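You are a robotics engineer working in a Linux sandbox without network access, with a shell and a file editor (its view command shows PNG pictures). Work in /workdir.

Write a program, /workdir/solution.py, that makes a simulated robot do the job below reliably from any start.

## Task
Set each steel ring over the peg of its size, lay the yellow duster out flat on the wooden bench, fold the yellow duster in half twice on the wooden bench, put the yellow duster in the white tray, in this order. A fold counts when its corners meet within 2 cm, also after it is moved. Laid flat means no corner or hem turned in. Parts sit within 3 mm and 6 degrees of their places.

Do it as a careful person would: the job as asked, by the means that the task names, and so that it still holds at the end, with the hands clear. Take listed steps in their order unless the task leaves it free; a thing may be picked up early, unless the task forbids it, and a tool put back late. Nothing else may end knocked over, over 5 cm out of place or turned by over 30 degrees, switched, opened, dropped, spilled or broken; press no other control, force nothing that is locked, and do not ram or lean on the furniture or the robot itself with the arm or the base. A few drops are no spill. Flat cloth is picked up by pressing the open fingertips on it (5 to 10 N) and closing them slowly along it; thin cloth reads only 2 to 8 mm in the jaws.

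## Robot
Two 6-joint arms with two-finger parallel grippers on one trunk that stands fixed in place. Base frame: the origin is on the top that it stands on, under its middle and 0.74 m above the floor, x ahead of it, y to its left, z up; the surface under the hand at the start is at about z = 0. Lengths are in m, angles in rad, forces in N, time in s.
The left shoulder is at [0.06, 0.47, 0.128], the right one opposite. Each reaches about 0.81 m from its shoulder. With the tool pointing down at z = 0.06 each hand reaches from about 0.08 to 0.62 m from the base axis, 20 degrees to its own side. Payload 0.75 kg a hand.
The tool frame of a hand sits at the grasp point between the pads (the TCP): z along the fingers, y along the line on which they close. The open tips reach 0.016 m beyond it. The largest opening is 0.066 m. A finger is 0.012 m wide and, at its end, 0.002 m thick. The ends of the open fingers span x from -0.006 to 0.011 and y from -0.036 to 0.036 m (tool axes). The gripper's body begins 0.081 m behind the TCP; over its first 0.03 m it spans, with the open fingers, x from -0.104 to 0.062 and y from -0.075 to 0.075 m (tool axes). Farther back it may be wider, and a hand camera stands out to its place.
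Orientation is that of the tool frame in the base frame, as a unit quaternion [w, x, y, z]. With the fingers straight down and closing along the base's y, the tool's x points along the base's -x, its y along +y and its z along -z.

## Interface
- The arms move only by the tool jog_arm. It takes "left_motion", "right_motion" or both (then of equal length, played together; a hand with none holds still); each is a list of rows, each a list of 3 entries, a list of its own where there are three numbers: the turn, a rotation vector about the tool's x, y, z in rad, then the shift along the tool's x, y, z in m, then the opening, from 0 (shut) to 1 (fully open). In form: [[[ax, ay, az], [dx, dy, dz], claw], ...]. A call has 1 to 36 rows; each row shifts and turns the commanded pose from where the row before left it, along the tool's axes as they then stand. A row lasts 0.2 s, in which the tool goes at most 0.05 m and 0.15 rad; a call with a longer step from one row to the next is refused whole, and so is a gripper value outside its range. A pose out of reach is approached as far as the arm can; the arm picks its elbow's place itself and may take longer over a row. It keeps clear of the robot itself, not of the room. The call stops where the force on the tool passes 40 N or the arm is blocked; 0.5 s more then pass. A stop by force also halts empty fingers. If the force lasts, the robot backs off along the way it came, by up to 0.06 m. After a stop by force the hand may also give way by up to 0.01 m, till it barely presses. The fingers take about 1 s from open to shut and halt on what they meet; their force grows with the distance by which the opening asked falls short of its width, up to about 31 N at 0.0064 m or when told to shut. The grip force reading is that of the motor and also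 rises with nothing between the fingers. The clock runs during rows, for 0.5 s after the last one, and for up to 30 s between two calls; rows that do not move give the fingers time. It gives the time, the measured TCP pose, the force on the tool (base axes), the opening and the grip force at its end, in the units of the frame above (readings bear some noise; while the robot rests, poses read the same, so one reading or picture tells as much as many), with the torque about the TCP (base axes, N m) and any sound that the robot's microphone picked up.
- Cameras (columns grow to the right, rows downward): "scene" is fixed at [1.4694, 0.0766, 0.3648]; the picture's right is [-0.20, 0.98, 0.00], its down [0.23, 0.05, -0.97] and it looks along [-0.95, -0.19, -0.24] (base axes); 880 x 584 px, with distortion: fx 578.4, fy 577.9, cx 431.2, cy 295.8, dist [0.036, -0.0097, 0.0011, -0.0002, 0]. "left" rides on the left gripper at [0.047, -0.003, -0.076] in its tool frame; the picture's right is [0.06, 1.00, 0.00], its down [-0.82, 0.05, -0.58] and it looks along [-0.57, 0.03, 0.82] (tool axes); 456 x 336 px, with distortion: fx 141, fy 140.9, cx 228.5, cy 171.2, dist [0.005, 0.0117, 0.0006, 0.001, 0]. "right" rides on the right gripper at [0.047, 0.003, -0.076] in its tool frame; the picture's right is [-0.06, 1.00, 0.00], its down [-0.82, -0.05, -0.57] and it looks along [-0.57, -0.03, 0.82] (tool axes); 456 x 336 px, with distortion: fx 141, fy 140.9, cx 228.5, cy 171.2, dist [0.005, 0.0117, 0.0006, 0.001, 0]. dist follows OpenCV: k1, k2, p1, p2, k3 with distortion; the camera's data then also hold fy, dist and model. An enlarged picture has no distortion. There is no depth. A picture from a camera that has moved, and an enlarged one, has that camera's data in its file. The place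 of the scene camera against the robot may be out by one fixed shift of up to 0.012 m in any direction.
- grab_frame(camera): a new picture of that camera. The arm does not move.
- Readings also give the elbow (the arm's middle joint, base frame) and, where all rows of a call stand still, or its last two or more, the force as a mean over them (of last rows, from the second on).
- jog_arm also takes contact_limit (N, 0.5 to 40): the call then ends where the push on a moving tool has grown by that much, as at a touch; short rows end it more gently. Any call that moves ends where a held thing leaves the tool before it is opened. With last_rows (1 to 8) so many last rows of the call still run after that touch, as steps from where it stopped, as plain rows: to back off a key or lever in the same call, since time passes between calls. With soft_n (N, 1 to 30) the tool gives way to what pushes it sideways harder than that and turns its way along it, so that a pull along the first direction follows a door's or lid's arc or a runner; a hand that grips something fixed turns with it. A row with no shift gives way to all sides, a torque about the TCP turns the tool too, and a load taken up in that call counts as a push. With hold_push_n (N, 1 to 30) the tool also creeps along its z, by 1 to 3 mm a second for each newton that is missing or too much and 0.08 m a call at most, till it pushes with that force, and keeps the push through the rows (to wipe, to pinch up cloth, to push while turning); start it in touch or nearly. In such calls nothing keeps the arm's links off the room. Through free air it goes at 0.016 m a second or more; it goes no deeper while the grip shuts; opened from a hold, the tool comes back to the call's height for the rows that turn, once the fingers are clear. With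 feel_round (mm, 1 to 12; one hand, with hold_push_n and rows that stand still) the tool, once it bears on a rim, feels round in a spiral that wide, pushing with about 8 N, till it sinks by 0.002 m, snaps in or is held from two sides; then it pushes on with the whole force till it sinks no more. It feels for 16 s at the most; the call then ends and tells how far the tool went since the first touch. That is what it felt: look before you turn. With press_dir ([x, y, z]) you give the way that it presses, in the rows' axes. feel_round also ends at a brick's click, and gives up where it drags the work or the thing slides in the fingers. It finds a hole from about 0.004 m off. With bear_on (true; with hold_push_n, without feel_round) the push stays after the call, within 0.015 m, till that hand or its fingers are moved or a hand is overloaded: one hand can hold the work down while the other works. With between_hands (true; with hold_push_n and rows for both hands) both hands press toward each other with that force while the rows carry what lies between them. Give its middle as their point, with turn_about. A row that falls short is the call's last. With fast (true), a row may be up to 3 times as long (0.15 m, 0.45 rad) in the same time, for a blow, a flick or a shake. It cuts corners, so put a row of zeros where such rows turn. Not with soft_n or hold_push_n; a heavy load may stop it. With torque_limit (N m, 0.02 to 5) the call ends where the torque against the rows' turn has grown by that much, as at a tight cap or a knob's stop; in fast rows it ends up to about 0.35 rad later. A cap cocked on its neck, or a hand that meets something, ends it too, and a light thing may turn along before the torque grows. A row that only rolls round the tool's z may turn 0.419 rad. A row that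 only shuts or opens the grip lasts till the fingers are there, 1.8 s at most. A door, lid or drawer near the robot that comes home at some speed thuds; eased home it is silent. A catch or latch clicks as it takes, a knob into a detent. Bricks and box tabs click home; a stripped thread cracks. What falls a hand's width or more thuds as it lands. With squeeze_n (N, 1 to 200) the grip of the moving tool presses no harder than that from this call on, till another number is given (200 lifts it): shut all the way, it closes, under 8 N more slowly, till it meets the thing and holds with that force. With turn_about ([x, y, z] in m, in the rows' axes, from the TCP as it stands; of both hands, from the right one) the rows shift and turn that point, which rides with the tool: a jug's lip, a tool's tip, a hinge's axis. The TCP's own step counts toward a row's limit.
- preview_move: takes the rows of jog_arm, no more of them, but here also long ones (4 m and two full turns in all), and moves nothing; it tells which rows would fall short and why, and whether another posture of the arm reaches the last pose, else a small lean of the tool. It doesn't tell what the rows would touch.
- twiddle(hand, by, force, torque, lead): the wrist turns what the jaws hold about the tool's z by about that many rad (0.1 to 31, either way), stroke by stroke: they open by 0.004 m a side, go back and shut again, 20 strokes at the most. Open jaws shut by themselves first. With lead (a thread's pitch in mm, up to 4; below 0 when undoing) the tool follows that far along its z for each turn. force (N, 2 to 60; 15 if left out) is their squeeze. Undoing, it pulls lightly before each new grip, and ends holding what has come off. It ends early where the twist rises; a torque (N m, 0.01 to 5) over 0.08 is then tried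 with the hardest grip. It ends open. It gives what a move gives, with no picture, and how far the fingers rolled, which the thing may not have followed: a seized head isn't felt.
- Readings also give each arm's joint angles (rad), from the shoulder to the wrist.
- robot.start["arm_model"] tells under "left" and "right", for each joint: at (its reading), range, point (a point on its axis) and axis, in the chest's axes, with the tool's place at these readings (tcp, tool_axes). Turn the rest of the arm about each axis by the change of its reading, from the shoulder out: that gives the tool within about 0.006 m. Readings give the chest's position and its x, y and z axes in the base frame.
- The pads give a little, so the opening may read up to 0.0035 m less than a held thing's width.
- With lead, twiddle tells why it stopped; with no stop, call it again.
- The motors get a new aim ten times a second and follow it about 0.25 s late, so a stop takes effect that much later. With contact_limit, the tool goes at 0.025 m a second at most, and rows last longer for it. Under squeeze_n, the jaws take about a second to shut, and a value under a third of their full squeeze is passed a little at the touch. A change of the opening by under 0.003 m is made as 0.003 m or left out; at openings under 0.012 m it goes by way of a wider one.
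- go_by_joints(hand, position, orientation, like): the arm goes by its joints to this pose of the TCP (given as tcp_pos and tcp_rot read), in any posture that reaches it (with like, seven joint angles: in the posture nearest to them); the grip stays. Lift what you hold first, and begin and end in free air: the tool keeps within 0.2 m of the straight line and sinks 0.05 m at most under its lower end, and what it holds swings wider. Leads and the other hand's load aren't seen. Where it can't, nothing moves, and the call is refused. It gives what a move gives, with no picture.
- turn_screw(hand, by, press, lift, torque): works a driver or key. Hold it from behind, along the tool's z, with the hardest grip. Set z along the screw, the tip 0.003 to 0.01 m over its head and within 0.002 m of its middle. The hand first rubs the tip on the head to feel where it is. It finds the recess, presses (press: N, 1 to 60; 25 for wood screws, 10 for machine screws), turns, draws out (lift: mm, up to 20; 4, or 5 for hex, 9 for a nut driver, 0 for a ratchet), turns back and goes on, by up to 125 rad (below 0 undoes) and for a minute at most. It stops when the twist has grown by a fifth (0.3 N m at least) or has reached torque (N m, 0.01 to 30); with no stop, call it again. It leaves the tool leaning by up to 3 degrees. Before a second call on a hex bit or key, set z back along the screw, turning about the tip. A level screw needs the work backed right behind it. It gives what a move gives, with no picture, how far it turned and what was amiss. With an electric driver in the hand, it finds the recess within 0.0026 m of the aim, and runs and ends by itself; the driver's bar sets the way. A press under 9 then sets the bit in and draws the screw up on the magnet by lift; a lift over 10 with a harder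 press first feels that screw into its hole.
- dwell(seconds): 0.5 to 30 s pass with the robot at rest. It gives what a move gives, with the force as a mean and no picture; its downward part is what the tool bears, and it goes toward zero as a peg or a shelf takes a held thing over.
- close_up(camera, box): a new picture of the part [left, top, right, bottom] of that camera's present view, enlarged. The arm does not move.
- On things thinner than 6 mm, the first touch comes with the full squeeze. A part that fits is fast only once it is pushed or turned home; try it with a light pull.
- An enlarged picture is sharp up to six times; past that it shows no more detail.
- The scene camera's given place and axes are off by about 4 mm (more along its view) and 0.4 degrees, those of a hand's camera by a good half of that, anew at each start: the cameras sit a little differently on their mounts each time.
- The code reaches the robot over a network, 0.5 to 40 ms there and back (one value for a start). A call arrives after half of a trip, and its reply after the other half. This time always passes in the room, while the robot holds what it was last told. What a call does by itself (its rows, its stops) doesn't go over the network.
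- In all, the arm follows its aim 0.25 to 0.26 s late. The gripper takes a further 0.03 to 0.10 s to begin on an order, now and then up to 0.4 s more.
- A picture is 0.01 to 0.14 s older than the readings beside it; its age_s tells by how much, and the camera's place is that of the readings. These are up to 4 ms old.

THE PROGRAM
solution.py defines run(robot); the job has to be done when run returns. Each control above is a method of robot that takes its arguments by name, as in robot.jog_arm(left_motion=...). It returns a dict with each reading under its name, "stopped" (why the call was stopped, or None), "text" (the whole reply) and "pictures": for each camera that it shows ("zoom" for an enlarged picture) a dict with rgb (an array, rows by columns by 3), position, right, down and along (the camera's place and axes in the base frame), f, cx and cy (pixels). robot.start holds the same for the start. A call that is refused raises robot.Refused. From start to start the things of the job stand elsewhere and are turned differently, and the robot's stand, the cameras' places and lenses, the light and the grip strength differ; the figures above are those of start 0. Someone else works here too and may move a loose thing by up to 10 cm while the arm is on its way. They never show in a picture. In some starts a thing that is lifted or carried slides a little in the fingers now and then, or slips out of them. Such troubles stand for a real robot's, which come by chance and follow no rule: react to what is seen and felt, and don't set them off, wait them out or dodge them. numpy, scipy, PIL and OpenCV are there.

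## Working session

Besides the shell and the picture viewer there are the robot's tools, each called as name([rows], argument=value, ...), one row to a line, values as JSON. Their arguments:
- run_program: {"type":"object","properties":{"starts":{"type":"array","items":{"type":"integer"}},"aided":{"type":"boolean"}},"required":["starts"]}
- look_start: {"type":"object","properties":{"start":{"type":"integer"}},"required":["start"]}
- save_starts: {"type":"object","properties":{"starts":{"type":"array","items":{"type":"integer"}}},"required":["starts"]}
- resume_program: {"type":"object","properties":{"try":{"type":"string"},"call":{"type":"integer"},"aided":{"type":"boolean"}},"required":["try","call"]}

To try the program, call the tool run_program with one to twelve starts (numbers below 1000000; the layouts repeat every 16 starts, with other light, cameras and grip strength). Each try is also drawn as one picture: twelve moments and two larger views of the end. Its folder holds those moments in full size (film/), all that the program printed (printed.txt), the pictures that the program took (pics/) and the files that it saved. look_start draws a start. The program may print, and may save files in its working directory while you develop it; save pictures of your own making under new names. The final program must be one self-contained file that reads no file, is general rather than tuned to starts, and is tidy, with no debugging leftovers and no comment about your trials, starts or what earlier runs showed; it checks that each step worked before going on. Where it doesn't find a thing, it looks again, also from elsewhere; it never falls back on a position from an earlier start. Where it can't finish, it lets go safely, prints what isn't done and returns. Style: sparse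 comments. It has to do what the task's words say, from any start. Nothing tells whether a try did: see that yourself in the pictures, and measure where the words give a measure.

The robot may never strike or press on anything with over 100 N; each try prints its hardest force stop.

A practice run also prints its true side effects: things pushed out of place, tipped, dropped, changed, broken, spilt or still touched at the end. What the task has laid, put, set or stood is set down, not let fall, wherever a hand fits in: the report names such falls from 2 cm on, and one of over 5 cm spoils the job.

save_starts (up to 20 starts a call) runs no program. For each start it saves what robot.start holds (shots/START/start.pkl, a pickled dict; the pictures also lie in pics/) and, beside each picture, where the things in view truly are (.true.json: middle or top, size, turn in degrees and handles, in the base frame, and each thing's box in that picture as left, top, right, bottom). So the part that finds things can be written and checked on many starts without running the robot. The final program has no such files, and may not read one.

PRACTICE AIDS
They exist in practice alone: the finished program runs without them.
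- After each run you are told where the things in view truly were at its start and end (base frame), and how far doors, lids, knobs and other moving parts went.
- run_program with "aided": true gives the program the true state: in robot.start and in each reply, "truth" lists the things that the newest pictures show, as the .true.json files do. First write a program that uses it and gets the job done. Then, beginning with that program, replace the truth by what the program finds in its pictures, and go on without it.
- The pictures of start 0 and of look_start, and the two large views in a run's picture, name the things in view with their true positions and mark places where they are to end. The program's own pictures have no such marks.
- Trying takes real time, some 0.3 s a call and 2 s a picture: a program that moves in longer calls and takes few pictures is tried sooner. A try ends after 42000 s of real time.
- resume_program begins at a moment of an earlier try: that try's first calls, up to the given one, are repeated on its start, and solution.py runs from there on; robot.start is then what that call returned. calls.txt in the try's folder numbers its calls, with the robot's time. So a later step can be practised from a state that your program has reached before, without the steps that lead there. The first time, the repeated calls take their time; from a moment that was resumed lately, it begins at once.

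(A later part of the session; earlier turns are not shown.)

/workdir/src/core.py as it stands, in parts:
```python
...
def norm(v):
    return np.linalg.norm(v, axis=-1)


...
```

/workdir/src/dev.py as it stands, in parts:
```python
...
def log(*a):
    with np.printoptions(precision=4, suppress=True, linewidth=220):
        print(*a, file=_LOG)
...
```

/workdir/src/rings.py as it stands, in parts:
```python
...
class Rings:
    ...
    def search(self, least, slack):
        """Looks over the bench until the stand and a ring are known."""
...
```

View /tmp/a.png

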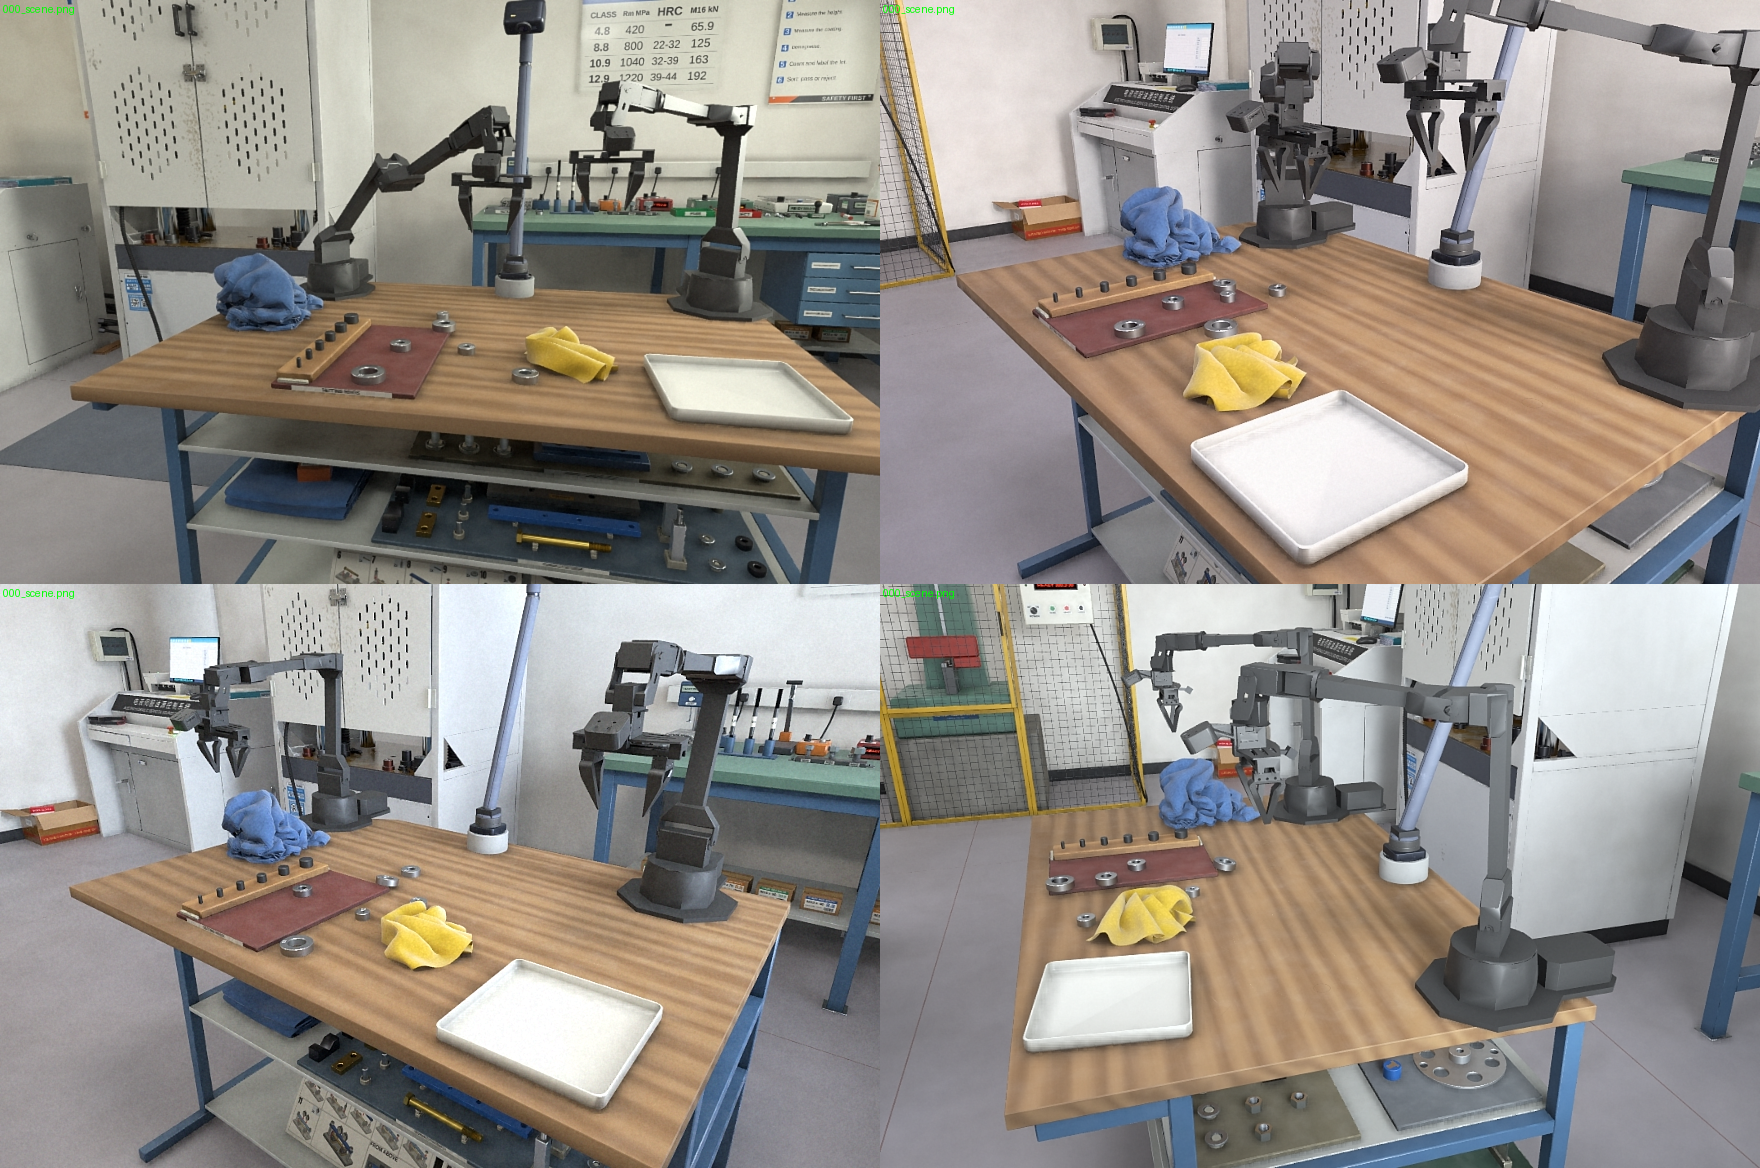

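```bash
cd /workdir
for f in cloth sheet rings core dev; do cp src/$f.py src/${f}_v8.py; done; cat src/core.py
```

```text
from contextlib import contextmanager, suppress
from itertools import permutations

import cv2
import numpy as np
from scipy.ndimage import gaussian_filter1d, maximum_filter
from scipy.optimize import least_squares
from scipy.spatial.transform import Rotation

UP = np.array([0.0, 0.0, 1.0])
DOWN = np.diag([-1.0, 1.0, -1.0])
TIP = 0.016
JAW = 0.066
TILT, ROLL, BOTH = (1, 0), (0, 1), (1, 1)
UPPER_ARM, FOREARM, WRIST = 0.306, 0.3, 0.2
# Expected errors of an arm: six joint offsets, its base's shift, its camera's turn and shift.
ARM_ERRORS = np.r_[[0.011] * 3, [0.035] * 3, [0.004] * 3, [0.005] * 3, [0.002] * 3]
# How far each joint rests from its command: by its load, and to either side by its friction.
SAG = np.array([0.0, 0.018, 0.003, 0.0, 0.004, 0.002])
PLAY = np.array([0.007, 0.022, 0.025, 0.02, 0.014, 0.013])
# Balls that cover a gripper: their places in tool axes and their radii.
BULK = np.array([[0, 0.022, -0.015, 0.025], [0, -0.022, -0.015, 0.025], [0, 0.038, -0.085, 0.038], [0, -0.038, -0.085, 0.038],
                 [0.025, 0, -0.09, 0.038], [-0.07, 0, -0.1, 0.036], [0, 0, -0.15, 0.05]])


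class Trouble(Exception):
    """A step could not be done."""


def turn(vector):
    return Rotation.from_rotvec(vector).as_matrix()


def turn_of(matrix):
    return Rotation.from_matrix(matrix).as_rotvec()


def norm(v):
    return np.linalg.norm(v, axis=-1)


def unit(v):
    return v / np.maximum(norm(v), 1e-9)[..., None]


def limited(v, length):
    return v * length / max(length, norm(v))


def wrap(angle):
    return (angle + np.pi) % (2 * np.pi) - np.pi


def heading(v):
    return np.arctan2(v[1], v[0])


def level(angle):
    return np.array([np.cos(angle), np.sin(angle), 0.0])


def at(point, z):
    return np.array([point[0], point[1], z])


def moved(pose, shift):
    return np.r_[pose[:3] + shift, pose[3:]]


def axes_of(pose):
    """Tool axes of a pose [x, y, z, yaw, tilt, roll]; tilt points the fingers ahead."""
    return Rotation.from_euler("ZYX", [pose[3], -pose[4], pose[5]]).as_matrix() @ DOWN


def eye(distance, angle=0.09):
    """A point in the hand camera's clear view, in tool axes."""
    return np.array([0.047 - distance * np.sin(angle), 0.0, distance * np.cos(angle) - 0.076])


def room(ours, theirs):
    return (norm(ours[:, None, :3] - theirs[:, :3]) - ours[:, None, 3] - theirs[:, 3]).min()


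class Hand:
    """One arm. Poses are true ones; `errors` ties them to what the motors read."""

    def __init__(self, side, start):
        self.side = side
        self.sign = 1 if side == "left" else -1
        self.shoulder = np.array(start["chest position"]) + start["arm_model"][side]["point"][1]
        self.errors = np.zeros(len(ARM_ERRORS))
        self.read(start)
        self.sent = self.reading
        self.home = [*self.angles[:6], 0.0]
        self.adrift = False
        self.grip = 1.0
        self.lens = start["pictures"][side]
        pos, rot = self.reading
        axes = np.c_[self.lens["right"], self.lens["down"], self.lens["along"]]
        self.mount = (self.lens["position"] - pos) @ rot, Rotation.from_matrix(rot.T @ axes).as_matrix()

    def read(self, reply):
        w, x, y, z = reply[self.side + "_tcp_rot"]
        self.reading = np.array(reply[self.side + "_tcp_pos"]), Rotation.from_quat([x, y, z, w]).as_matrix()
        self.force = np.array(reply[self.side + "_force"])
        self.width = reply[self.side + "_width"]
        self.angles = reply[self.side + "_joint angles"]

    def joints(self, pos, rot):
        """Points and axes of the six joints."""
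        wrist = pos - WRIST * rot[:, 2]
        span = wrist - self.shoulder
        side = level(heading(span) + np.pi / 2)
        lift = np.arccos(min(1.0, (UPPER_ARM ** 2 + span @ span - FOREARM ** 2) / (2 * UPPER_ARM * norm(span))))
        elbow = self.shoulder + UPPER_ARM * turn(-lift * side) @ unit(span)
        fore = unit(wrist - elbow)
        return (np.array([self.shoulder, self.shoulder, elbow, wrist, wrist, wrist]),
                np.array([UP, side, side, fore, unit(np.cross(fore, rot[:, 2])), rot[:, 2]]))

    def true(self, pos, rot):
        points, axes = self.joints(pos, rot)
        shifted = pos
        for point, axis, offset in zip(points[::-1], axes[::-1], self.errors[5::-1]):
            swing = turn(axis * offset)
            shifted, rot = point + swing @ (shifted - point), swing @ rot
        return shifted + self.errors[6:9], rot

    def as_read(self, pose):
        wanted = axes_of(pose)
        pos, rot = pose[:3], wanted
        for _ in range(3):
            true_pos, true_rot = self.true(pos, rot)
            pos, rot = pos + pose[:3] - true_pos, wanted @ true_rot.T @ rot
        return pos, rot

    def pose_of(self, reading):
        pos, rot = self.true(*reading)
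        yaw, pitch, roll = Rotation.from_matrix(rot @ DOWN).as_euler("ZYX")
        return np.r_[pos, self.bearing(pos) + wrap(yaw - self.bearing(pos)), -pitch, roll]

    @property
    def now(self):
        return self.pose_of(self.reading)

    @property
    def aim(self):
        return self.pose_of(self.sent)

    @property
    def tips(self):
        pos, rot = self.true(*self.reading)
        return pos + TIP * rot[:, 2]

    @property
    def rest(self):
        return self.pose(np.array([0.3, 0.33 * self.sign, 0.23]))

    def camera(self, reading):
        pos, rot = self.true(*reading)
        return pos + rot @ (self.mount[0] + self.errors[12:]), rot @ turn(self.errors[9:12]) @ self.mount[1]

    def bearing(self, point):
        return heading(np.asarray(point)[:2] - self.shoulder[:2])

    def reaches(self, pose, spare=0.012):
        pos, rot = self.as_read(pose)
        points, axes = self.joints(pos, rot)
        return (norm(points[3] - self.shoulder) < UPPER_ARM + FOREARM - spare
                and points[2, 2] - self.shoulder[2] > 0.048 + spare
                and axes[3] @ axes[5] > np.cos(2.19 - 6 * spare))

    def pose(self, point, yaw=None, tilt=0.0, spot=(0.0, 0.0, 0.0), spare=0.012, roll=0.0, give=TILT):
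        """A pose with the tool's spot at the point, which gives in tilt or roll as far as the reach needs."""
        bearing = self.bearing(point)
        yaw = bearing if yaw is None else bearing + wrap(yaw - bearing)
        way = unit(level(bearing - yaw)[:2] * give)
        for extra in np.arange(0, 1.3, 0.04):
            pose = np.r_[point, yaw, np.array([tilt, roll]) + extra * way]
            pose[:3] -= axes_of(pose) @ spot
            if self.reaches(pose, spare):
                return pose
        raise Trouble(f"the {self.side} hand does not reach {np.round(point, 2)}")

    def balls(self, pose):
        """[x, y, z, radius] of balls that cover the gripper and the forearm."""
        rot = axes_of(pose)
        elbow, wrist = self.joints(pose[:3], rot)[0][2:4]
        return np.r_[np.c_[pose[:3] + BULK[:, :3] @ rot.T, BULK[:, 3]], np.c_[np.linspace(wrist, elbow, 6), np.full(6, 0.05)]]

    def rates(self, pose):
        """Change of the pose with each joint."""
        points, axes = self.joints(*self.as_read(pose))
        angles = np.c_[UP, -level(pose[3] + np.pi / 2), -axes_of(pose)[:, 0]]
        return np.r_[np.cross(axes, pose[:3] - points).T, np.linalg.solve(angles, axes.T)]

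    def row(self, pose, grip):
        """The row from the commanded pose to this one, drawn in where it lies beyond the arm's length."""
        last_pos, last_rot = self.sent
        pos, rot = self.as_read(pose)
        span = pos - WRIST * rot[:, 2] - self.shoulder
        furthest = np.sqrt(max(0.01, (UPPER_ARM + FOREARM - 0.0015) ** 2 - span[2] ** 2))
        pos = pos - max(0.0, norm(span[:2]) - furthest) * level(heading(span))
        swing, step = limited(turn_of(last_rot.T @ rot), 0.149), limited((pos - last_pos) @ last_rot, 0.0495)
        self.sent, self.grip = (last_pos + last_rot @ step, last_rot @ turn(swing)), float(grip)
        return [swing.tolist(), step.tolist(), self.grip]


class Body:
    """Moves the hands, keeps track of their commanded poses and takes their pictures."""

    def __init__(self, robot):
        self.robot = robot
        self.left = Hand("left", robot.start)
        self.right = Hand("right", robot.start)
        self.hands = (self.left, self.right)
        self.stopped = False

    def other(self, hand):
        return self.right if hand is self.left else self.left

    def note(self, reply):
        for hand in self.hands:
            hand.read(reply)
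        return reply

    def play(self, tracks, **options):
        """Runs {hand: [(pose, grip), ...]}, a row an entry. False if it did not run as asked."""
        for first in range(0, len(next(iter(tracks.values()))), 36):
            rows = {hand.side + "_motion": [hand.row(*step) for step in track[first:first + 36]]
                    for hand, track in tracks.items()}
            try:
                reply = self.note(self.robot.jog_arm(**rows, **options))
            except self.robot.Refused as refusal:
                for hand in tracks:
                    hand.sent, hand.adrift = hand.reading, True
                raise Trouble(f"a move was refused: {refusal}") from None
            dev_note(self, reply, rows, options)  # dev
            self.stopped = bool(reply["stopped"])
            if self.stopped or "out of reach" in reply["text"]:
                lost = [hand for hand in tracks if self.stopped or norm((hand.now - hand.aim)[:3]) > 0.03]
                for hand in tracks:
                    hand.adrift = True
                    hand.sent = hand.reading if hand in lost else hand.sent
                if lost:
                    return False
        return True

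    def anchor(self, hand, pose, like):
        """Goes by the joints, which also makes the arm's commanded pose known again after a stop."""
        pos, rot = hand.as_read(pose)
        orientation = np.roll(Rotation.from_matrix(rot).as_quat(), 1).tolist()
        with suppress(self.robot.Refused):
            reply = self.note(self.robot.go_by_joints(hand=hand.side, position=pos.tolist(), orientation=orientation, like=like))
            hand.sent, hand.adrift = (pos, rot), False
            dev_note(self, reply)  # dev

    def move(self, goals, speed=0.22, grip=None, hold=0, **options):
        """Moves {hand: pose or list of poses} together on straight legs."""
        paths = {hand: np.vstack([hand.aim, poses]) for hand, poses in goals.items()}
        tracks = {hand: [] for hand in goals}
        for leg in range(1, len(next(iter(paths.values())))):
            steps = [path[leg] - path[leg - 1] for path in paths.values()]
            rows = int(max(max(norm(step[:3]) / (0.2 * speed), norm(step[3:]) / 0.125) for step in steps)) + 1
            for hand, path in paths.items():
                opening = hand.grip if grip is None else min(1.0, grip / JAW)
                tracks[hand] += [(pose, opening) for pose in np.linspace(path[leg - 1], path[leg], rows + 1)[1:]]
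        return self.play({hand: track + track[-1:] * hold for hand, track in tracks.items()}, **options)

    def shift(self, hand, shift, **options):
        return self.move({hand: moved(hand.aim, shift)}, **options)

    def rise(self, hand, z):
        """Goes straight up until the readings show the height."""
        for _ in range(3):
            if hand.now[2] < z:
                self.shift(hand, (z + 0.015 - hand.now[2]) * UP, speed=0.1)

    def turns(self, legs):
        """Who goes when: both hands at once, or one after the other where that leaves them more room."""
        if len(legs) == 1:
            return [legs]
        left, right = ([hand.balls(pose) for pose in np.linspace(*legs[hand][:2], 9)] for hand in self.hands)
        rooms = np.array([[room(ours, theirs) for theirs in right] for ours in left])
        orders = [(rooms.diagonal().min() + 0.005, [self.hands]),
                  (min(rooms[:, 0].min(), rooms[-1].min()), [[self.left], [self.right]]),
                  (min(rooms[0].min(), rooms[:, -1].min()), [[self.right], [self.left]])]
        if orders[0][0] < 0.03: log('   rooms', [round(o[0] * 1000) for o in orders])  # dev
        return max(orders, key=lambda order: min(order[0], 0.03))[1]

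    def travel(self, goals, height=0.09, **options):
        """Goes to {hand: pose} at no less than the height, and makes up for a stop on the way."""
        def raised(pose):
            return moved(pose, max(0.0, height - pose[2]) * UP)

        for _ in range(3):
            for hand in goals:
                if abs(hand.angles[4]) > 2.3 or hand.angles[5] < 0:
                    log('UNWIND', hand.side, hand.angles)  # dev
                    self.anchor(hand, hand.pose(at(hand.shoulder + 0.4 * level(hand.bearing(hand.now)), 0.24)), hand.home)
            legs = {hand: [raised(hand.aim), raised(goal), goal] for hand, goal in goals.items()}
            for hands in self.turns(legs):
                if not self.move({hand: legs[hand] for hand in hands}, **options):
                    break
            if all(norm((hand.now - goal)[:3]) < 0.03 for hand, goal in goals.items()):
                for hand, goal in goals.items():
                    if hand.adrift and goal[2] > 0.085:
                        self.anchor(hand, goal, hand.angles)
                return
            for hand in goals:
                hand.sent, hand.adrift = hand.reading, True
        raise Trouble("an arm is held up")

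    def alone(self, hand, goal, height, **options):
        """Travels with one hand while the other gets out of the way."""
        other = self.other(hand)
        if other.sign * other.aim[1] > 0.3:
            self.travel({hand: goal}, height, **options)
        elif hand.width < hand.grip * JAW + 0.005:
            self.travel({other: other.rest, hand: goal}, height, **options)
        else:
            self.travel({other: other.rest})
            self.travel({hand: goal}, height, **options)

    def ease(self, goals, tolerance, **options):
        """Comes down on {hand: pose} with each joint's friction taken up the way that a further descent needs."""
        leads, backs = {}, {}
        for hand, goal in goals.items():
            rates = hand.rates(goal)
            sinking = np.linalg.solve(rates, [0, 0, -1, 0, 0, 0])
            ways = np.where(sinking < -0.1, -1.0, 1.0)
            leads[hand] = rates @ (ways * PLAY - SAG)
            backs[hand] = -rates @ (2.4 * ways * PLAY + 0.006 * sinking)
        for _ in range(3):
            self.move({hand: [goal + leads[hand] + share * backs[hand] for share in (1.2, 0.25)]
                       for hand, goal in goals.items()}, speed=0.14, **options)
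            self.move({hand: goal + hand.aim - hand.now for hand, goal in goals.items()}, speed=0.05)
            leads = {hand: hand.aim - hand.now for hand in goals}
            for hand, goal in goals.items(): log('   ease', (hand.now - goal) * 1000)  # dev
            if all(norm((hand.now - goal)[:3] * [1, 1, 0.3]) < tolerance for hand, goal in goals.items()):
                return True
        return False

    def picture(self, hand, point, zoom):
        """An enlarged picture from the hand's camera, centred on the point as far as it can be."""
        pos, rot = hand.camera(hand.reading)
        local = (point - pos) @ rot
        size = np.array(hand.lens["rgb"].shape[1::-1])
        middle = hand.lens["f"] * local[:2] / max(local[2], 0.01) + [hand.lens["cx"], hand.lens["cy"]]
        corner = np.clip(middle - size / zoom / 2, 0, size - size / zoom)
        box = np.r_[corner, corner + size / zoom].astype(int).tolist()
        reply = self.robot.close_up(camera=hand.side, box=box)
        dev_pic(reply, hand.side, box, self)  # dev
        return View(reply["pictures"]["zoom"], hand)
```

```bash
cd /workdir; cat src/sheet.py; sed -n 268,283p src/cloth.py; cat exp/off.py exp/sub.py
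```

```text
SIDE = 0.289
TRAY = 0.11
RIM = 0.022
BLUR = 1.3
INSET = 0.02


def angle_between(a, b):
    """The turn about z that takes a to b, from 0 to a full turn."""
    return np.arctan2(np.cross(a, b)[..., 2], (a * b).sum(-1)) % (2 * np.pi)


def swept(outline):
    return np.cross(outline, np.roll(outline, -1, 0))[:, 2].sum() / 2


def colours(view, centre, half):
    """Places round a point with their yellowness, warmth and light as against the bench's wood."""
    places, logs, valid = view.plan(centre, half)
    hue, red = yellowness(logs), logs[..., 0] - logs[..., 1]
    wood = valid & (red > 0.08) & (abs(hue) < 0.22)
    measures = np.stack([hue, logs[..., 0] - logs[..., 2], logs.mean(2)])
    usual = np.median(measures[:, wood], 1) if wood.sum() > 200 else np.array([0.0, 0.6, 4.8])
    shown = view.inside(view.project(places))
    yellow = shown & (hue - usual[0] > 0.18) & (red > -0.08) & (logs.max(2) > np.where(valid, 3.9, 4.5))
    plain = shown & (measures[1] - usual[1] > -0.15) & (measures[2] - usual[2] > -0.35)
    return (places, valid | yellow | plain, yellow, *(measures - usual[:, None, None]))


class Corner:
    """A place on the duster's outline: its tip, the two edges that leave it, and how unlike a bare corner it is."""

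    def __init__(self, tip, edges, flaw=0.0):
        self.tip, self.edges, self.flaw = at(tip, 0.0), np.array(edges), flaw
        self.inward = unit(self.edges.sum(0))

    def beside(self, way, distance):
        """The place that far along the edge which runs most nearly that way."""
        along = self.edges[(self.edges @ way).argmax()]
        inward = unit(self.inward - along * (self.inward @ along))
        return Corner(self.tip + along * distance, [inward, inward], self.flaw) if distance else self


class Sheet:
    """The duster as one picture shows it from above."""

    def __init__(self, view, centre, half, z=0.002):
        self.view, self.z = view, z
        self.places, valid, yellow, hue, warmth, light = colours(view, at(centre, z), half)
        self.cloth = cv2.morphologyEx(yellow.astype(np.uint8), cv2.MORPH_OPEN, np.ones((3, 3)))
        contours = cv2.findContours(self.cloth, cv2.RETR_EXTERNAL, cv2.CHAIN_APPROX_NONE)[0]
        contour = max(contours, key=cv2.contourArea, default=None)
        if contour is None or cv2.contourArea(contour) * GRID ** 2 < 0.0008:
            raise Trouble("the duster is not to be seen")
        points = gaussian_filter1d(self.places[contour[::-1, 0, 1], contour[::-1, 0, 0]] * [1, 1, 0], 1, axis=0, mode="wrap")
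        points = np.r_[points, points[:1]]
        run = np.r_[0, np.cumsum(norm(np.diff(points, axis=0)))]
        outline = np.stack([np.interp(np.arange(0, run[-1], 0.001), run, column) for column in points.T], 1)
        outline = outline[::int(np.sign(swept(outline)))]
        inward = np.cross(UP, unit(np.roll(outline, -4, 0) - np.roll(outline, 4, 0)))
        self.outline = outline + inward * (BLUR * view.pixel(centre) - GRID / 2)
        self.area = swept(self.outline) / SIDE ** 2
        self.middle = (outline.min(0) + outline.max(0)) / 2
        self.hidden = cv2.dilate(np.pad(~valid[1:-1, 1:-1], 1, constant_values=True).astype(np.uint8), np.ones((7, 7)))
        self.whole = self.value(self.hidden, self.outline).mean() < 0.02
        self.foreign = valid & ((hue < -0.3) | (warmth < -0.33)) & ~yellow
        smooth = cv2.GaussianBlur(light, (0, 0), 1.0)
        self.rough = np.hypot(*np.gradient(smooth)) * cv2.erode(self.cloth, np.ones((7, 7)))
        fine, coarse = (angle_between(*(np.roll(self.outline, way * span, 0) - self.outline for way in (-1, 1))) for span in (20, 40))
        sharp = -1.5 * fine - coarse
        found = (sharp == maximum_filter(sharp, 51, mode="wrap")) & ((fine < 2.25) | (coarse < 2.35))
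        self.corners = [self.corner(index) for index in np.flatnonzero(found & (self.value(self.hidden, self.outline) == 0))]

    def value(self, image, points):
        cells = np.clip(np.round((points - self.places[0, 0]) / GRID).astype(int), 0, len(image) - 1)
        return image[cells[..., 0], cells[..., 1]]

    def corner(self, index):
        tip = self.outline[index]
        sides = [self.outline[(index + way * np.arange(6, 36)) % len(self.outline)] for way in (1, -1)]
        edges = np.array([unit(side[-10:].mean(0) - side[:10].mean(0)) for side in sides])
        crook = max(np.ptp(np.cross(side, edge)[:, 2]) for side, edge in zip(sides, edges))
        meeting = np.linalg.lstsq(np.cross(UP, edges)[:, :2], [np.cross(UP, edge) @ side.mean(0) for side, edge in zip(sides, edges)], rcond=0.1)[0]
        blunt = norm(meeting - tip[:2])
        corner = Corner(meeting if blunt < 0.005 else tip, edges)
        inside = tip + np.mgrid[0.004:0.03:0.002, 0.004:0.03:0.002].T @ edges
        outside = tip - 0.011 * corner.inward + np.r_[0.004 * ROUND, 0.009 * ROUND]
        corner.parts = np.array([abs(angle_between(*edges) - np.pi / 2) / 0.3, crook / 0.004, min(2.0, max(0.0, blunt - 0.003) / 0.004),
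                                 min(3.0, np.percentile(self.value(self.rough, inside), 95) / 0.03),
                                 4 * min(1.0, 4 * self.value(self.foreign, outside).mean()), 6 * self.value(self.cloth, outside).mean()])
        corner.flaw = corner.parts.sum()
        return corner

    def deepest(self, ground):
        """The place farthest inside the outline, on ground as low as can be."""
        depths = cv2.distanceTransform(self.cloth, cv2.DIST_L2, 5) * GRID
        place = self.places.reshape(-1, 3)[(depths / (1 + 400 * ground(self.places))).argmax()]
        return at(place, ground(place))

    def near(self, point, reach):
        """The best corner within reach of the point, if there is one."""
        close = [corner for corner in self.corners if norm(corner.tip - point) < reach]
        return min(close, key=lambda corner: corner.flaw + 4 * norm(corner.tip - point) / reach, default=None)

    def foremost(self, guess):
        """The place on the outline that stands for a corner which is turned in, if there is one."""
        close = self.outline[(norm(self.outline - guess.tip) < 0.06) & (self.value(self.hidden, self.outline) == 0)]
        if len(close) and guess.flaw > 8:
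            return Corner(close[((close - guess.tip) @ guess.inward + 0.3 * norm(close - guess.tip)).argmin()], guess.edges, 9.0)

    def beside(self, corner, way, distance):
        """The place on the outline that far from a corner, along the edge which runs most nearly that way."""
        place = corner.beside(way, distance)
        along = np.cross(UP, place.inward)
        depths, runs = (self.outline - place.tip) @ place.inward, (self.outline - place.tip) @ along
        near = (abs(runs) < distance - 0.012) & (abs(depths) < 0.02) & (self.value(self.hidden, self.outline) == 0)
        close = near & (abs(runs) < 0.008)
        if close.sum() < 8:
            return place
        inward = unit(place.inward - np.clip(np.polyfit(runs[near], depths[near], 1)[0], -0.15, 0.15) * along)
        return Corner(place.tip + depths[close].min() * place.inward, [inward, inward], corner.flaw)

    def square(self, guess):
        """The place near a guess where two straight edges would meet; its flaw is how many millimetres the tip falls short."""
        tip, shown = guess.tip, self.outline[self.value(self.hidden, self.outline) == 0]
        for band in (0.03, 0.015, 0.008):
            for along, aside in (guess.edges, guess.edges[::-1]):
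                runs, depths = (shown - tip) @ along, (shown - tip) @ aside
                near = (abs(runs - 0.05) < 0.025) & (abs(depths) < band)
                if near.sum() < 15:
                    return None
                tip = tip + np.median(depths[near]) * aside
        return Corner(tip, guess.edges, 1000 * min((shown[norm(shown - tip) < 0.06] - tip) @ guess.inward, default=0.06))

    def stagger(self, corner):
        """How far the layers' edges lie apart along either side of a corner, by steps in the outline and by edges inside it."""
        shown, spans = self.outline[self.value(self.hidden, self.outline) == 0], []
        rough, steps = cv2.dilate(self.rough, np.ones((3, 3))), np.arange(0.0, 0.075, GRID)
        for along, aside in (corner.edges, corner.edges[::-1]):
            runs, depths = (shown - corner.tip) @ along, (shown - corner.tip) @ aside
            rim = depths[(runs > 0.008) & (runs < 0.055) & (depths < np.maximum(runs, 0.03))]
            lines = self.value(rough, corner.tip + steps[:, None, None] * aside + steps[10:27, None] * along)
            inner = max(steps[np.percentile(lines, 30, axis=1) > 0.045] - 0.004, default=0.0)
            spans.append(max(inner, rim.max(initial=0.0)) - rim.min(initial=0.0))
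        return np.array(spans)

    def squared(self):
        return [self.square(corner) or corner for corner in self.frame()]

    def hem(self, side):
        """How far the outline lies inside one of the four sides, from near one end of it to near the other."""
        first, second = np.roll(self.squared(), -side)[:2]
        along = unit(second.tip - first.tip)
        runs, depths = (self.outline - first.tip) @ along, (self.outline - first.tip) @ np.cross(UP, along)
        return np.array([min(depths[abs(runs - run) < 0.004], default=0.0) for run in np.linspace(0.03, norm(second.tip - first.tip) - 0.03, 21)])

    def frame(self):
        """The corners of the rectangle round it: near right, far right, far left, near left."""
        box = np.c_[cv2.boxPoints(cv2.minAreaRect(self.outline[:, :2].astype(np.float32))), np.zeros(4)]
        box = box[np.argsort([heading(point - box.mean(0)) for point in box])]
        return [Corner(box[i], unit(box[[i - 3, i - 1]] - box[i]), 99.0) for i in range(4)]


def halving(sheet, corners, side, depth=INSET):
    """The place that far inside the middle of the right, far, left or near side."""
    first, second = corners[side].tip, corners[side - 3].tip
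    return (first + second) / 2 + (depth + sheet.hem(side)[10]) * np.cross(UP, unit(second - first))


def sides(corners):
    """Lengths of the right, far, left and near side."""
    tips = np.array([corner.tip for corner in corners])
    return norm(np.roll(tips, -1, 0) - tips)


def find_tray(view, centre, half):
    """[x, y, z, yaw] of the white square with the tray's size that stands out best from the wood."""
    places, valid, yellow, hue, warmth, light = colours(view, at(centre, RIM), half)
    white = (valid & (warmth < -0.28) & (light > -0.15))[::3, ::3].astype(np.float32)
    wood = (valid & ~yellow & (warmth > -0.2))[::3, ::3].astype(np.float32)
    offsets = np.mgrid[-42:43, -42:43].transpose(1, 2, 0) * 3 * GRID
    trials = []
    for yaw in np.radians(np.arange(-45, 45, 5)):
        out = abs(offsets @ turn(yaw * UP)[:2, :2]).max(-1) - TRAY
        inner, outer = (out < 0) & (out > -0.03), (out > 0.003) & (out < 0.018)
        score = sum(cv2.filter2D(image, -1, (mask / mask.sum()).astype(np.float32), borderType=cv2.BORDER_CONSTANT)
                    for image, mask in ((white - wood, inner), (0.5 * wood - white, outer)))
        trials.append((score.max(), yaw, places[::3, ::3].reshape(-1, 3)[score.argmax()]))
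    score, yaw, place = max(trials, key=lambda trial: trial[0])
    log('   tray', round(float(score), 2), place, round(np.degrees(yaw)))  # dev
    return np.r_[at(place, 0.0), yaw] if score > 0.75 else None
        openings = np.linspace(opening, 0.0, int(opening / 0.006) + 2)
        paths = {hand: [over(hand, corner, forward[hand], np.interp(width, (0, opening), (depth, opening / 2 - 0.004)), lean=step / max(width, 0.028))
                        for width in openings] for hand, corner in corners.items()}
        self.press({hand: path[0] for hand, path in paths.items()}, opening, 1 + 2 * self.folds, push)
        for hand, path in paths.items():
            self.depth[hand] = 0.65 * opening
            if not self.folds:
                self.floor[hand] = np.clip(hand.now[2] - path[0][2] - 0.0003, self.floor[hand] - 0.006, self.floor[hand] + 0.002)
        self.stroke(paths, openings)
        self.body.move({hand: [moved(hand.aim, 0.016 * UP + 0.004 * corner.inward), moved(hand.aim, 0.05 * UP + 0.025 * corner.inward)]
                        for hand, corner in corners.items()}, speed=0.1)
        for hand in paths: dev_pinch(self.body, hand, opening, f'step {step * 1000:.1f} ' + DEV['info'][hand])  # dev

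    def gather(self, hand, point, yaw, opening):
        """Pinches up what lies under the open fingers."""
        pose = tips_at(hand, point, yaw, give=TILT)
"""offline helpers: exec(open('/workdir/exp/off.py').read())"""
import sys,time,os,pickle,json; sys.path.insert(0,'/workdir/exp')
from util import *
def log(*a): pass
exec(open('/workdir/src/core.py').read()+open('/workdir/src/see.py').read()+open('/workdir/src/sheet.py').read())
NM={'eight':8,'twelve':12,'sixteen':16,'twenty':20,'twenty-four':24,'thirty':30}
def truth(e): return {NM[t['name'].split()[0]]:t for t in e['truth'] or [] if 'setting ring' in t['name']}
def thing(e,name): return ([t for t in e['truth'] or [] if name in t['name']]+[None])[0]
def hands(s):
    st=pickle.load(open(f'/workdir/shots/{s%16}/start.pkl','rb')); return {k:Hand(k,st) for k in ('left','right')}
def view(e,H):
    h=H[e['cam']]; h.read(e['read'])
    if 'errors' in e: h.errors=e['errors']
    return View(pic(e),h)
def dot(im,v,p,c=(0,255,0),r=3):
    for u in v.project(np.atleast_2d(p)): cv2.circle(im,(int(u[0]),int(u[1])),r,c,-1)
def drawn(v,s,scale=1):
    im=cv2.resize(v.rgb,None,fx=scale,fy=scale)
    cv2.polylines(im,[(v.project(s.outline)*scale).astype(np.int32)],True,(255,0,255),1)
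    for c in s.corners:
        u=(v.project(c.tip)*scale).astype(int); w=(v.project(c.tip+c.inward*.02)*scale).astype(int); cv2.line(im,tuple(map(int,u)),tuple(map(int,w)),(0,0,255),2); cv2.putText(im,f'{c.flaw:.1f}',tuple(map(int,u)),0,.6,(0,0,0),2)
    return im
def middle_of(v): return v.ground(np.array(v.rgb.shape[1::-1])/2.,0.)
np.set_printoptions(precision=4,suppress=True,linewidth=200)
def sub(path, old, new, n=1):
    s=open(path).read(); assert s.count(old)==n,(path,old,s.count(old)); open(path,'w').write(s.replace(old,new))
def between(path, a, b, new):
    s=open(path).read(); i=s.index(a); j=s.index(b,i) if b else len(s); open(path,'w').write(s[:i]+new+s[j:])
C,S,H,R,K,D=[f'/workdir/src/{n}.py' for n in ('core','see','sheet','rings','cloth','dev')]
```

```bash
cd /workdir; cat > exp/f1.py <<'E'
import sys,re,ast,numpy as np,glob
np.set_printoptions(suppress=True,linewidth=200)
for run in sys.argv[1:]:
    flat=None; m=None; pin=[]
    for l in open(run+'/log.txt'):
        if l.startswith('SHEET'): f=int(re.match(r'SHEET t=(\d+) folds (\d)',l).group(2))
        if l.startswith('MEASURE 0'): m=re.search(r'blunt (\[.*?\])',l).group(1)
        if l.startswith('PINCH fold1'): pin.append(l.split()[-2])
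        if l.startswith('DUSTER sheet'):
            c=np.array(ast.literal_eval(re.search(r'own (\[\[.*?\]\])',l).group(1)))
            if f==0: flat=c; pin=[]
            elif f==1 and flat is not None:
                mid=flat.mean(0); ang=np.arctan2(flat[:,1]-mid[1],flat[:,0]-mid[0]); o=np.argsort(ang)  # NR FR FL NL
                F=flat[o]; Cc=c[o]
                ax=(Cc[2]+Cc[3]-Cc[0]-Cc[1])[:2]; ax=ax/np.linalg.norm(ax); R=np.array([[ax[1],-ax[0]],ax])
                print(run[5:8],run.split('start')[-1],'NRown',o[0],'blunt',m,'z',F[:,2],'diag %d'%(np.linalg.norm(F[0]-F[2])-np.linalg.norm(F[1]-F[3])),'w',pin,'up-low R',(R@(Cc[0]-Cc[1])[:2]).round(),'L',(R@(Cc[3]-Cc[2])[:2]).round(),'z',Cc[:,2]); flat=None
E
python3 exp/f1.py runs/027_start* runs/028_start* runs/029_start*
```

```text
027 112 NRown 0 blunt [0, 5, 1, 5] z [4 7 1 5] diag 12 w ['2.2', '2.2'] up-low R [-3. -7.] L [-5. -9.] z [1 8 5 1]
027 113 NRown 0 blunt [2, 3, 3, 6] z [10  4  1  7] diag 13 w ['1.9', '1.9'] up-low R [ 1. -7.] L [-1. -4.] z [1 8 2 1]
027 114 NRown 3 blunt [0, 1, 5, 2] z [1 1 3 1] diag -12 w ['1.8', '1.8'] up-low R [-4. -7.] L [16.  6.] z [1 1 4 2]
027 115 NRown 2 blunt [-1, 5, 2, 2] z [6 5 1 1] diag 14 w ['2.3', '2.3'] up-low R [ -2. -13.] L [-0. -4.] z [1 6 2 1]
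027 115 NRown 0 blunt [0, 6, 3, 1] z [1 4 1 1] diag 23 w ['1.9', '2.3'] up-low R [ -3. -24.] L [  9. -14.] z [2 7 2 1]
027 116 NRown 0 blunt [0, 3, 0, 5] z [1 1 1 8] diag 11 w ['1.8', '1.8'] up-low R [-2. -4.] L [-6. -1.] z [1 1 2 1]
027 118 NRown 0 blunt [-1, 3, 1, 2] z [3 1 1 1] diag 9 w ['2.2', '2.4'] up-low R [-4. -7.] L [-2. -6.] z [1 1 1 1]
027 119 NRown 1 blunt [-2, 3, 4, 1] z [2 3 1 1] diag 2 w ['1.5', '1.9'] up-low R [ 1. -1.] L [2. 2.] z [1 2 3 1]
027 119 NRown 3 blunt [6, 3, 4, 2] z [1 1 1 2] diag -8 w ['1.9', '1.5'] up-low R [16. 20.] L [ 0. 19.] z [23  6  2  1]
027 120 NRown 0 blunt [-2, 7, 6, 5] z [1 4 4 8] diag 16 w ['2.0', '1.8'] up-low R [  1. -11.] L [ 3. -3.] z [1 5 7 1]
027 121 NRown 3 blunt [3, 2, 6, 4] z [ 8  1 10 10] diag -5 w ['2.0', '1.9'] up-low R [-1. -0.] L [-1. 10.] z [ 1  4 15  1]
027 121 NRown 2 blunt [-2, 7, 1, 6] z [ 6 11  1  9] diag 14 w ['1.9', '1.9'] up-low R [-0. -7.] L [-4. -3.] z [ 2 13  6  1]
027 123 NRown 2 blunt [0, 5, 1, 5] z [ 1  1  1 10] diag 18 w ['2.0', '2.0'] up-low R [ 1. -8.] L [-5. -7.] z [2 2 1 2]
027 123 NRown 3 blunt [2, 0, 2, 1] z [1 1 1 1] diag -9 w ['2.2', '2.0'] up-low R [-3.  3.] L [-7.  6.] z [3 5 1 2]
027 126 NRown 0 blunt [-1, 6, 2, 4] z [1 1 1 1] diag 14 w ['2.1', '1.9'] up-low R [-4. -8.] L [-2. -8.] z [1 1 5 4]
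028 128 NRown 0 blunt [0, 10, 1, 5] z [3 9 1 8] diag 27 w ['1.7', '2.0'] up-low R [-15. -19.] L [ -1. -11.] z [5 1 1 8]
028 129 NRown 1 blunt [5, -1, 4, 1] z [10  5  1  1] diag -19 w ['2.3', '2.1'] up-low R [-4. 11.] L [-6. 10.] z [12  2  6 10]
028 131 NRown 2 blunt [-1, 2, 2, 6] z [1 7 1 2] diag 11 w ['2.3', '1.9'] up-low R [-6. -5.] L [-1. -6.] z [3 1 1 3]
028 132 NRown 3 blunt [3, 1, 10, 5] z [2 1 1 5] diag -16 w ['2.0', '2.0'] up-low R [-2.  3.] L [-13.  13.] z [ 6  7 10 10]
028 133 NRown 3 blunt [3, 1, 3, 0] z [8 1 1 1] diag -1 w ['2.1', '2.2'] up-low R [-4. -0.] L [-4.  1.] z [9 1 7 9]
028 134 NRown 2 blunt [0, 4, 3, 2] z [1 1 6 1] diag 14 w ['1.9', '2.2'] up-low R [-19. -22.] L [-6. -6.] z [1 1 1 1]
028 135 NRown 1 blunt [5, 0, 5, -1] z [8 3 1 1] diag -10 w ['1.7', '1.7'] up-low R [-1.  6.] L [-5.  3.] z [9 1 1 2]
028 137 NRown 0 blunt [0, 5, 1, 4] z [1 1 1 7] diag 12 w ['1.9', '1.9'] up-low R [-4. -6.] L [ -5. -10.] z [9 6 1 8]
028 138 NRown 0 blunt [0, 2, 1, 4] z [1 1 1 8] diag 10 w ['1.8', '1.8'] up-low R [-4. -4.] L [-3. -8.] z [15 10  1  9]
028 140 NRown 3 blunt [1, 2, 3, -1] z [1 1 1 1] diag -3 w ['2.0', '2.0'] up-low R [-6.  1.] L [-8.  1.] z [ 3  3 12 15]
028 141 NRown 0 blunt [0, 2, 1, 7] z [1 2 1 8] diag 18 w ['2.1', '2.1'] up-low R [-6. -2.] L [  0. -16.] z [ 1  1  1 10]
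029 144 NRown 2 blunt [1, 4, 0, 8] z [ 7  1  1 15] diag 13 w ['2.1', '2.1'] up-low R [-3. -2.] L [  4. -11.] z [13  9  1 17]
029 144 NRown 0 blunt [-2, 4, 1, 5] z [1 8 1 1] diag 15 w ['2.1', '2.1'] up-low R [-3. -6.] L [ -7. -10.] z [4 1 8 2]
029 145 NRown 0 blunt [0, 3, 2, 6] z [1 1 1 8] diag 14 w ['2.0', '2.0'] up-low R [-3. -7.] L [ -3. -11.] z [ 1  2  1 11]
029 145 NRown 3 blunt [3, 0, 7, 2] z [ 1  1 10  5] diag -14 w ['2.0', '2.0'] up-low R [-19.   6.] L [-24.   5.] z [1 1 1 6]
029 146 NRown 3 blunt [4, 0, 2, 2] z [8 4 1 6] diag -10 w ['2.0', '2.0'] up-low R [-3.  9.] L [-3.  5.] z [ 9  1  8 12]
029 146 NRown 1 blunt [4, 1, 2, 0] z [8 1 1 1] diag -6 w ['2.2', '2.2'] up-low R [-15.  12.] L [-2.  9.] z [9 1 7 9]
029 147 NRown 2 blunt [1, 4, 2, 2] z [1 1 2 1] diag 3 w ['1.9', '2.3'] up-low R [ 1. -6.] L [-7. -6.] z [8 7 1 1]
029 152 NRown 0 blunt [1, 4, 5, 4] z [8 1 2 1] diag 10 w ['1.9', '1.9'] up-low R [-6. -9.] L [-6. -6.] z [10  1  1  2]
029 152 NRown 3 blunt [4, 1, 2, 0] z [9 1 1 2] diag -2 w ['2.1', '2.1'] up-low R [13. -6.] L [-22.  -6.] z [11  2  7  3]
029 153 NRown 3 blunt [3, 6, 10, 1] z [9 1 1 1] diag -9 w ['1.9', '1.9'] up-low R [-6.  2.] L [-15.  20.] z [12  3  8 15]
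029 154 NRown 1 blunt [8, 0, 6, 0] z [15  3  5  1] diag -21 w ['1.7', '1.7'] up-low R [ 3. 11.] L [-6.  7.] z [17  1  1  7]
029 154 NRown 3 blunt [4, 0, 6, 0] z [ 7  1 10  6] diag -18 w ['1.7', '1.7'] up-low R [-4.  9.] L [-3.  5.] z [ 9  6  1 13]
029 155 NRown 0 blunt [0, 2, 1, 3] z [4 4 7 1] diag 16 w ['2.3', '2.1'] up-low R [-6. -2.] L [ -5. -14.] z [3 1 1 1]
029 155 NRown 3 blunt [2, 1, 5, 3] z [1 1 1 5] diag -5 w ['1.9', '2.1'] up-low R [-3.  3.] L [-6.  6.] z [ 1  1 10 14]
029 156 NRown 3 blunt [1, 2, 4, 0] z [1 1 1 1] diag 4 w ['2.2', '2.2'] up-low R [-7. -1.] L [-4.  2.] z [2 1 4 6]
029 156 NRown 1 blunt [2, 0, 0, -1] z [8 4 2 1] diag -2 w ['2.1', '1.9'] up-low R [-0.  9.] L [16.  9.] z [10  1  2  1]
029 157 NRown 0 blunt [0, 3, 3, 4] z [1 1 1 8] diag 8 w ['1.8', '2.3'] up-low R [-2. -9.] L [-13.  -9.] z [6 2 1 9]
029 157 NRown 3 blunt [5, 2, 4, 0] z [9 1 1 1] diag -7 w ['1.8', '2.3'] up-low R [-0.  9.] L [ 3. 15.] z [14  6 13 15]
029 158 NRown 0 blunt [0, 3, 3, 4] z [6 1 1 1] diag 11 w ['2.3', '1.9'] up-low R [-5. -3.] L [ -7. -11.] z [2 1 1 1]
029 158 NRown 1 blunt [1, -1, 4, 1] z [1 6 1 2] diag -7 w ['2.3', '2.3'] up-low R [-14.   9.] L [-4.  7.] z [4 1 5 8]
029 159 NRown 3 blunt [1, 3, 6, 0] z [1 1 7 1] diag -8 w ['2.2', '2.2'] up-low R [-3.  3.] L [-3.  4.] z [1 1 2 9]
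```

```bash
cd /workdir; sed -n 1,75p src/see.py; python3 exp/util.py 4 456 '^tray#' runs/028_start1{28,29,31,32,37,40} runs/029_start14{5,7}
```

```text
BORES = (30, 24, 20, 16, 12, 8)
OUTER = dict(zip(BORES, (0.0534, 0.0473, 0.0423, 0.0373, 0.0322, 0.0272)))
PEG_PLACE = dict(zip(BORES, (0.0, 0.0611, 0.1167, 0.1673, 0.2128, 0.2533)))
THICK = 0.014
CHAMFER = 0.0009
BOARD = 0.010
SEAT = 0.0263
PEG_TOP = 0.043
GRID = 0.0015
ROUND = np.stack([level(a) for a in np.linspace(0, 2 * np.pi, 36, endpoint=False)])


class View:
    """An undistorted picture from a hand's camera."""

    def __init__(self, picture, hand):
        self.hand, self.reading, self.opening = hand, hand.reading, hand.width
        self.focal = picture["f"]
        self.middle = np.array([picture["cx"], picture["cy"]])
        pos, rot = self.reading
        axes = Rotation.from_matrix(np.c_[picture["right"], picture["down"], picture["along"]]).as_matrix()
        self.swing = (rot @ hand.mount[1]).T @ axes
        self.locate()
        self.rgb = picture["rgb"]
        self.logs = np.log(cv2.GaussianBlur(self.rgb.astype(np.float32), (0, 0), 0.8) + 6)
        light = np.exp(self.logs).mean(2)
        self.layers = np.dstack([light / np.median(light), 1.5 * (self.logs[..., 0] - self.logs[..., 2])])

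    def locate(self):
        self.pos, rot = self.hand.camera(self.reading)
        self.rot = rot @ self.swing

    def clear(self, points):
        """Which points are in the picture and not behind a finger."""
        pos, rot = self.hand.true(*self.reading)
        lens, rays = (self.pos - pos) @ rot, (points - self.pos) @ rot
        near = lens + rays * (lens[0] - 0.012) / np.maximum(-rays[..., :1], 1e-6)
        far = lens + rays / np.maximum(-rays[..., :1] / (lens[0] + 0.007), rays[..., 2:] / (TIP - lens[2]))
        aside = abs(near[..., 1]) - self.opening / 2
        hidden = (near[..., 2] < TIP + 0.004 - 0.4 * np.maximum(0, aside - 0.005)) & (abs(far[..., 1]) > self.opening / 2 - 0.005)
        return self.inside(self.project(points)) & ~hidden

    def plan(self, centre, half):
        """The ground round a point as seen from above: places, log colours and where they are valid."""
        ticks = np.arange(-half, half + GRID / 2, GRID)
        places = centre + np.stack(np.meshgrid(ticks, ticks, [0.0], indexing="ij"), -1)[:, :, 0]
        valid = self.clear(places)
        if valid.sum() < 100:
            raise Trouble("the camera does not show the place")
        return places, self.sample(self.logs, self.project(places)), valid

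    def project(self, points):
        local = (points - self.pos) @ self.rot
        return self.focal * local[..., :2] / np.maximum(local[..., 2:], 1e-3) + self.middle

    def ground(self, pixels, z):
        flat = (pixels - self.middle) / self.focal
        rays = np.concatenate([flat, np.ones_like(flat[..., :1])], -1) @ self.rot.T
        return self.pos + rays * (z - self.pos[2]) / np.minimum(rays[..., 2:], -0.02)

    def inside(self, pixels, margin=2):
        return ((pixels >= margin) & (pixels < np.array(self.rgb.shape[1::-1]) - margin)).all(-1)

    def pixel(self, point):
        """Size of a pixel at the point."""
        return (point - self.pos) @ self.rot[:, 2] / self.focal

    @staticmethod
    def sample(image, pixels):
        flat = pixels.reshape(-1, pixels.shape[-2], 2).astype(np.float32)
        values = np.concatenate([cv2.remap(image, part, None, cv2.INTER_LINEAR, borderMode=cv2.BORDER_REPLICATE)
                                 for part in np.array_split(flat, len(flat) // 30000 + 1)])
        return values.reshape(pixels.shape[:-1] + image.shape[2:])
```

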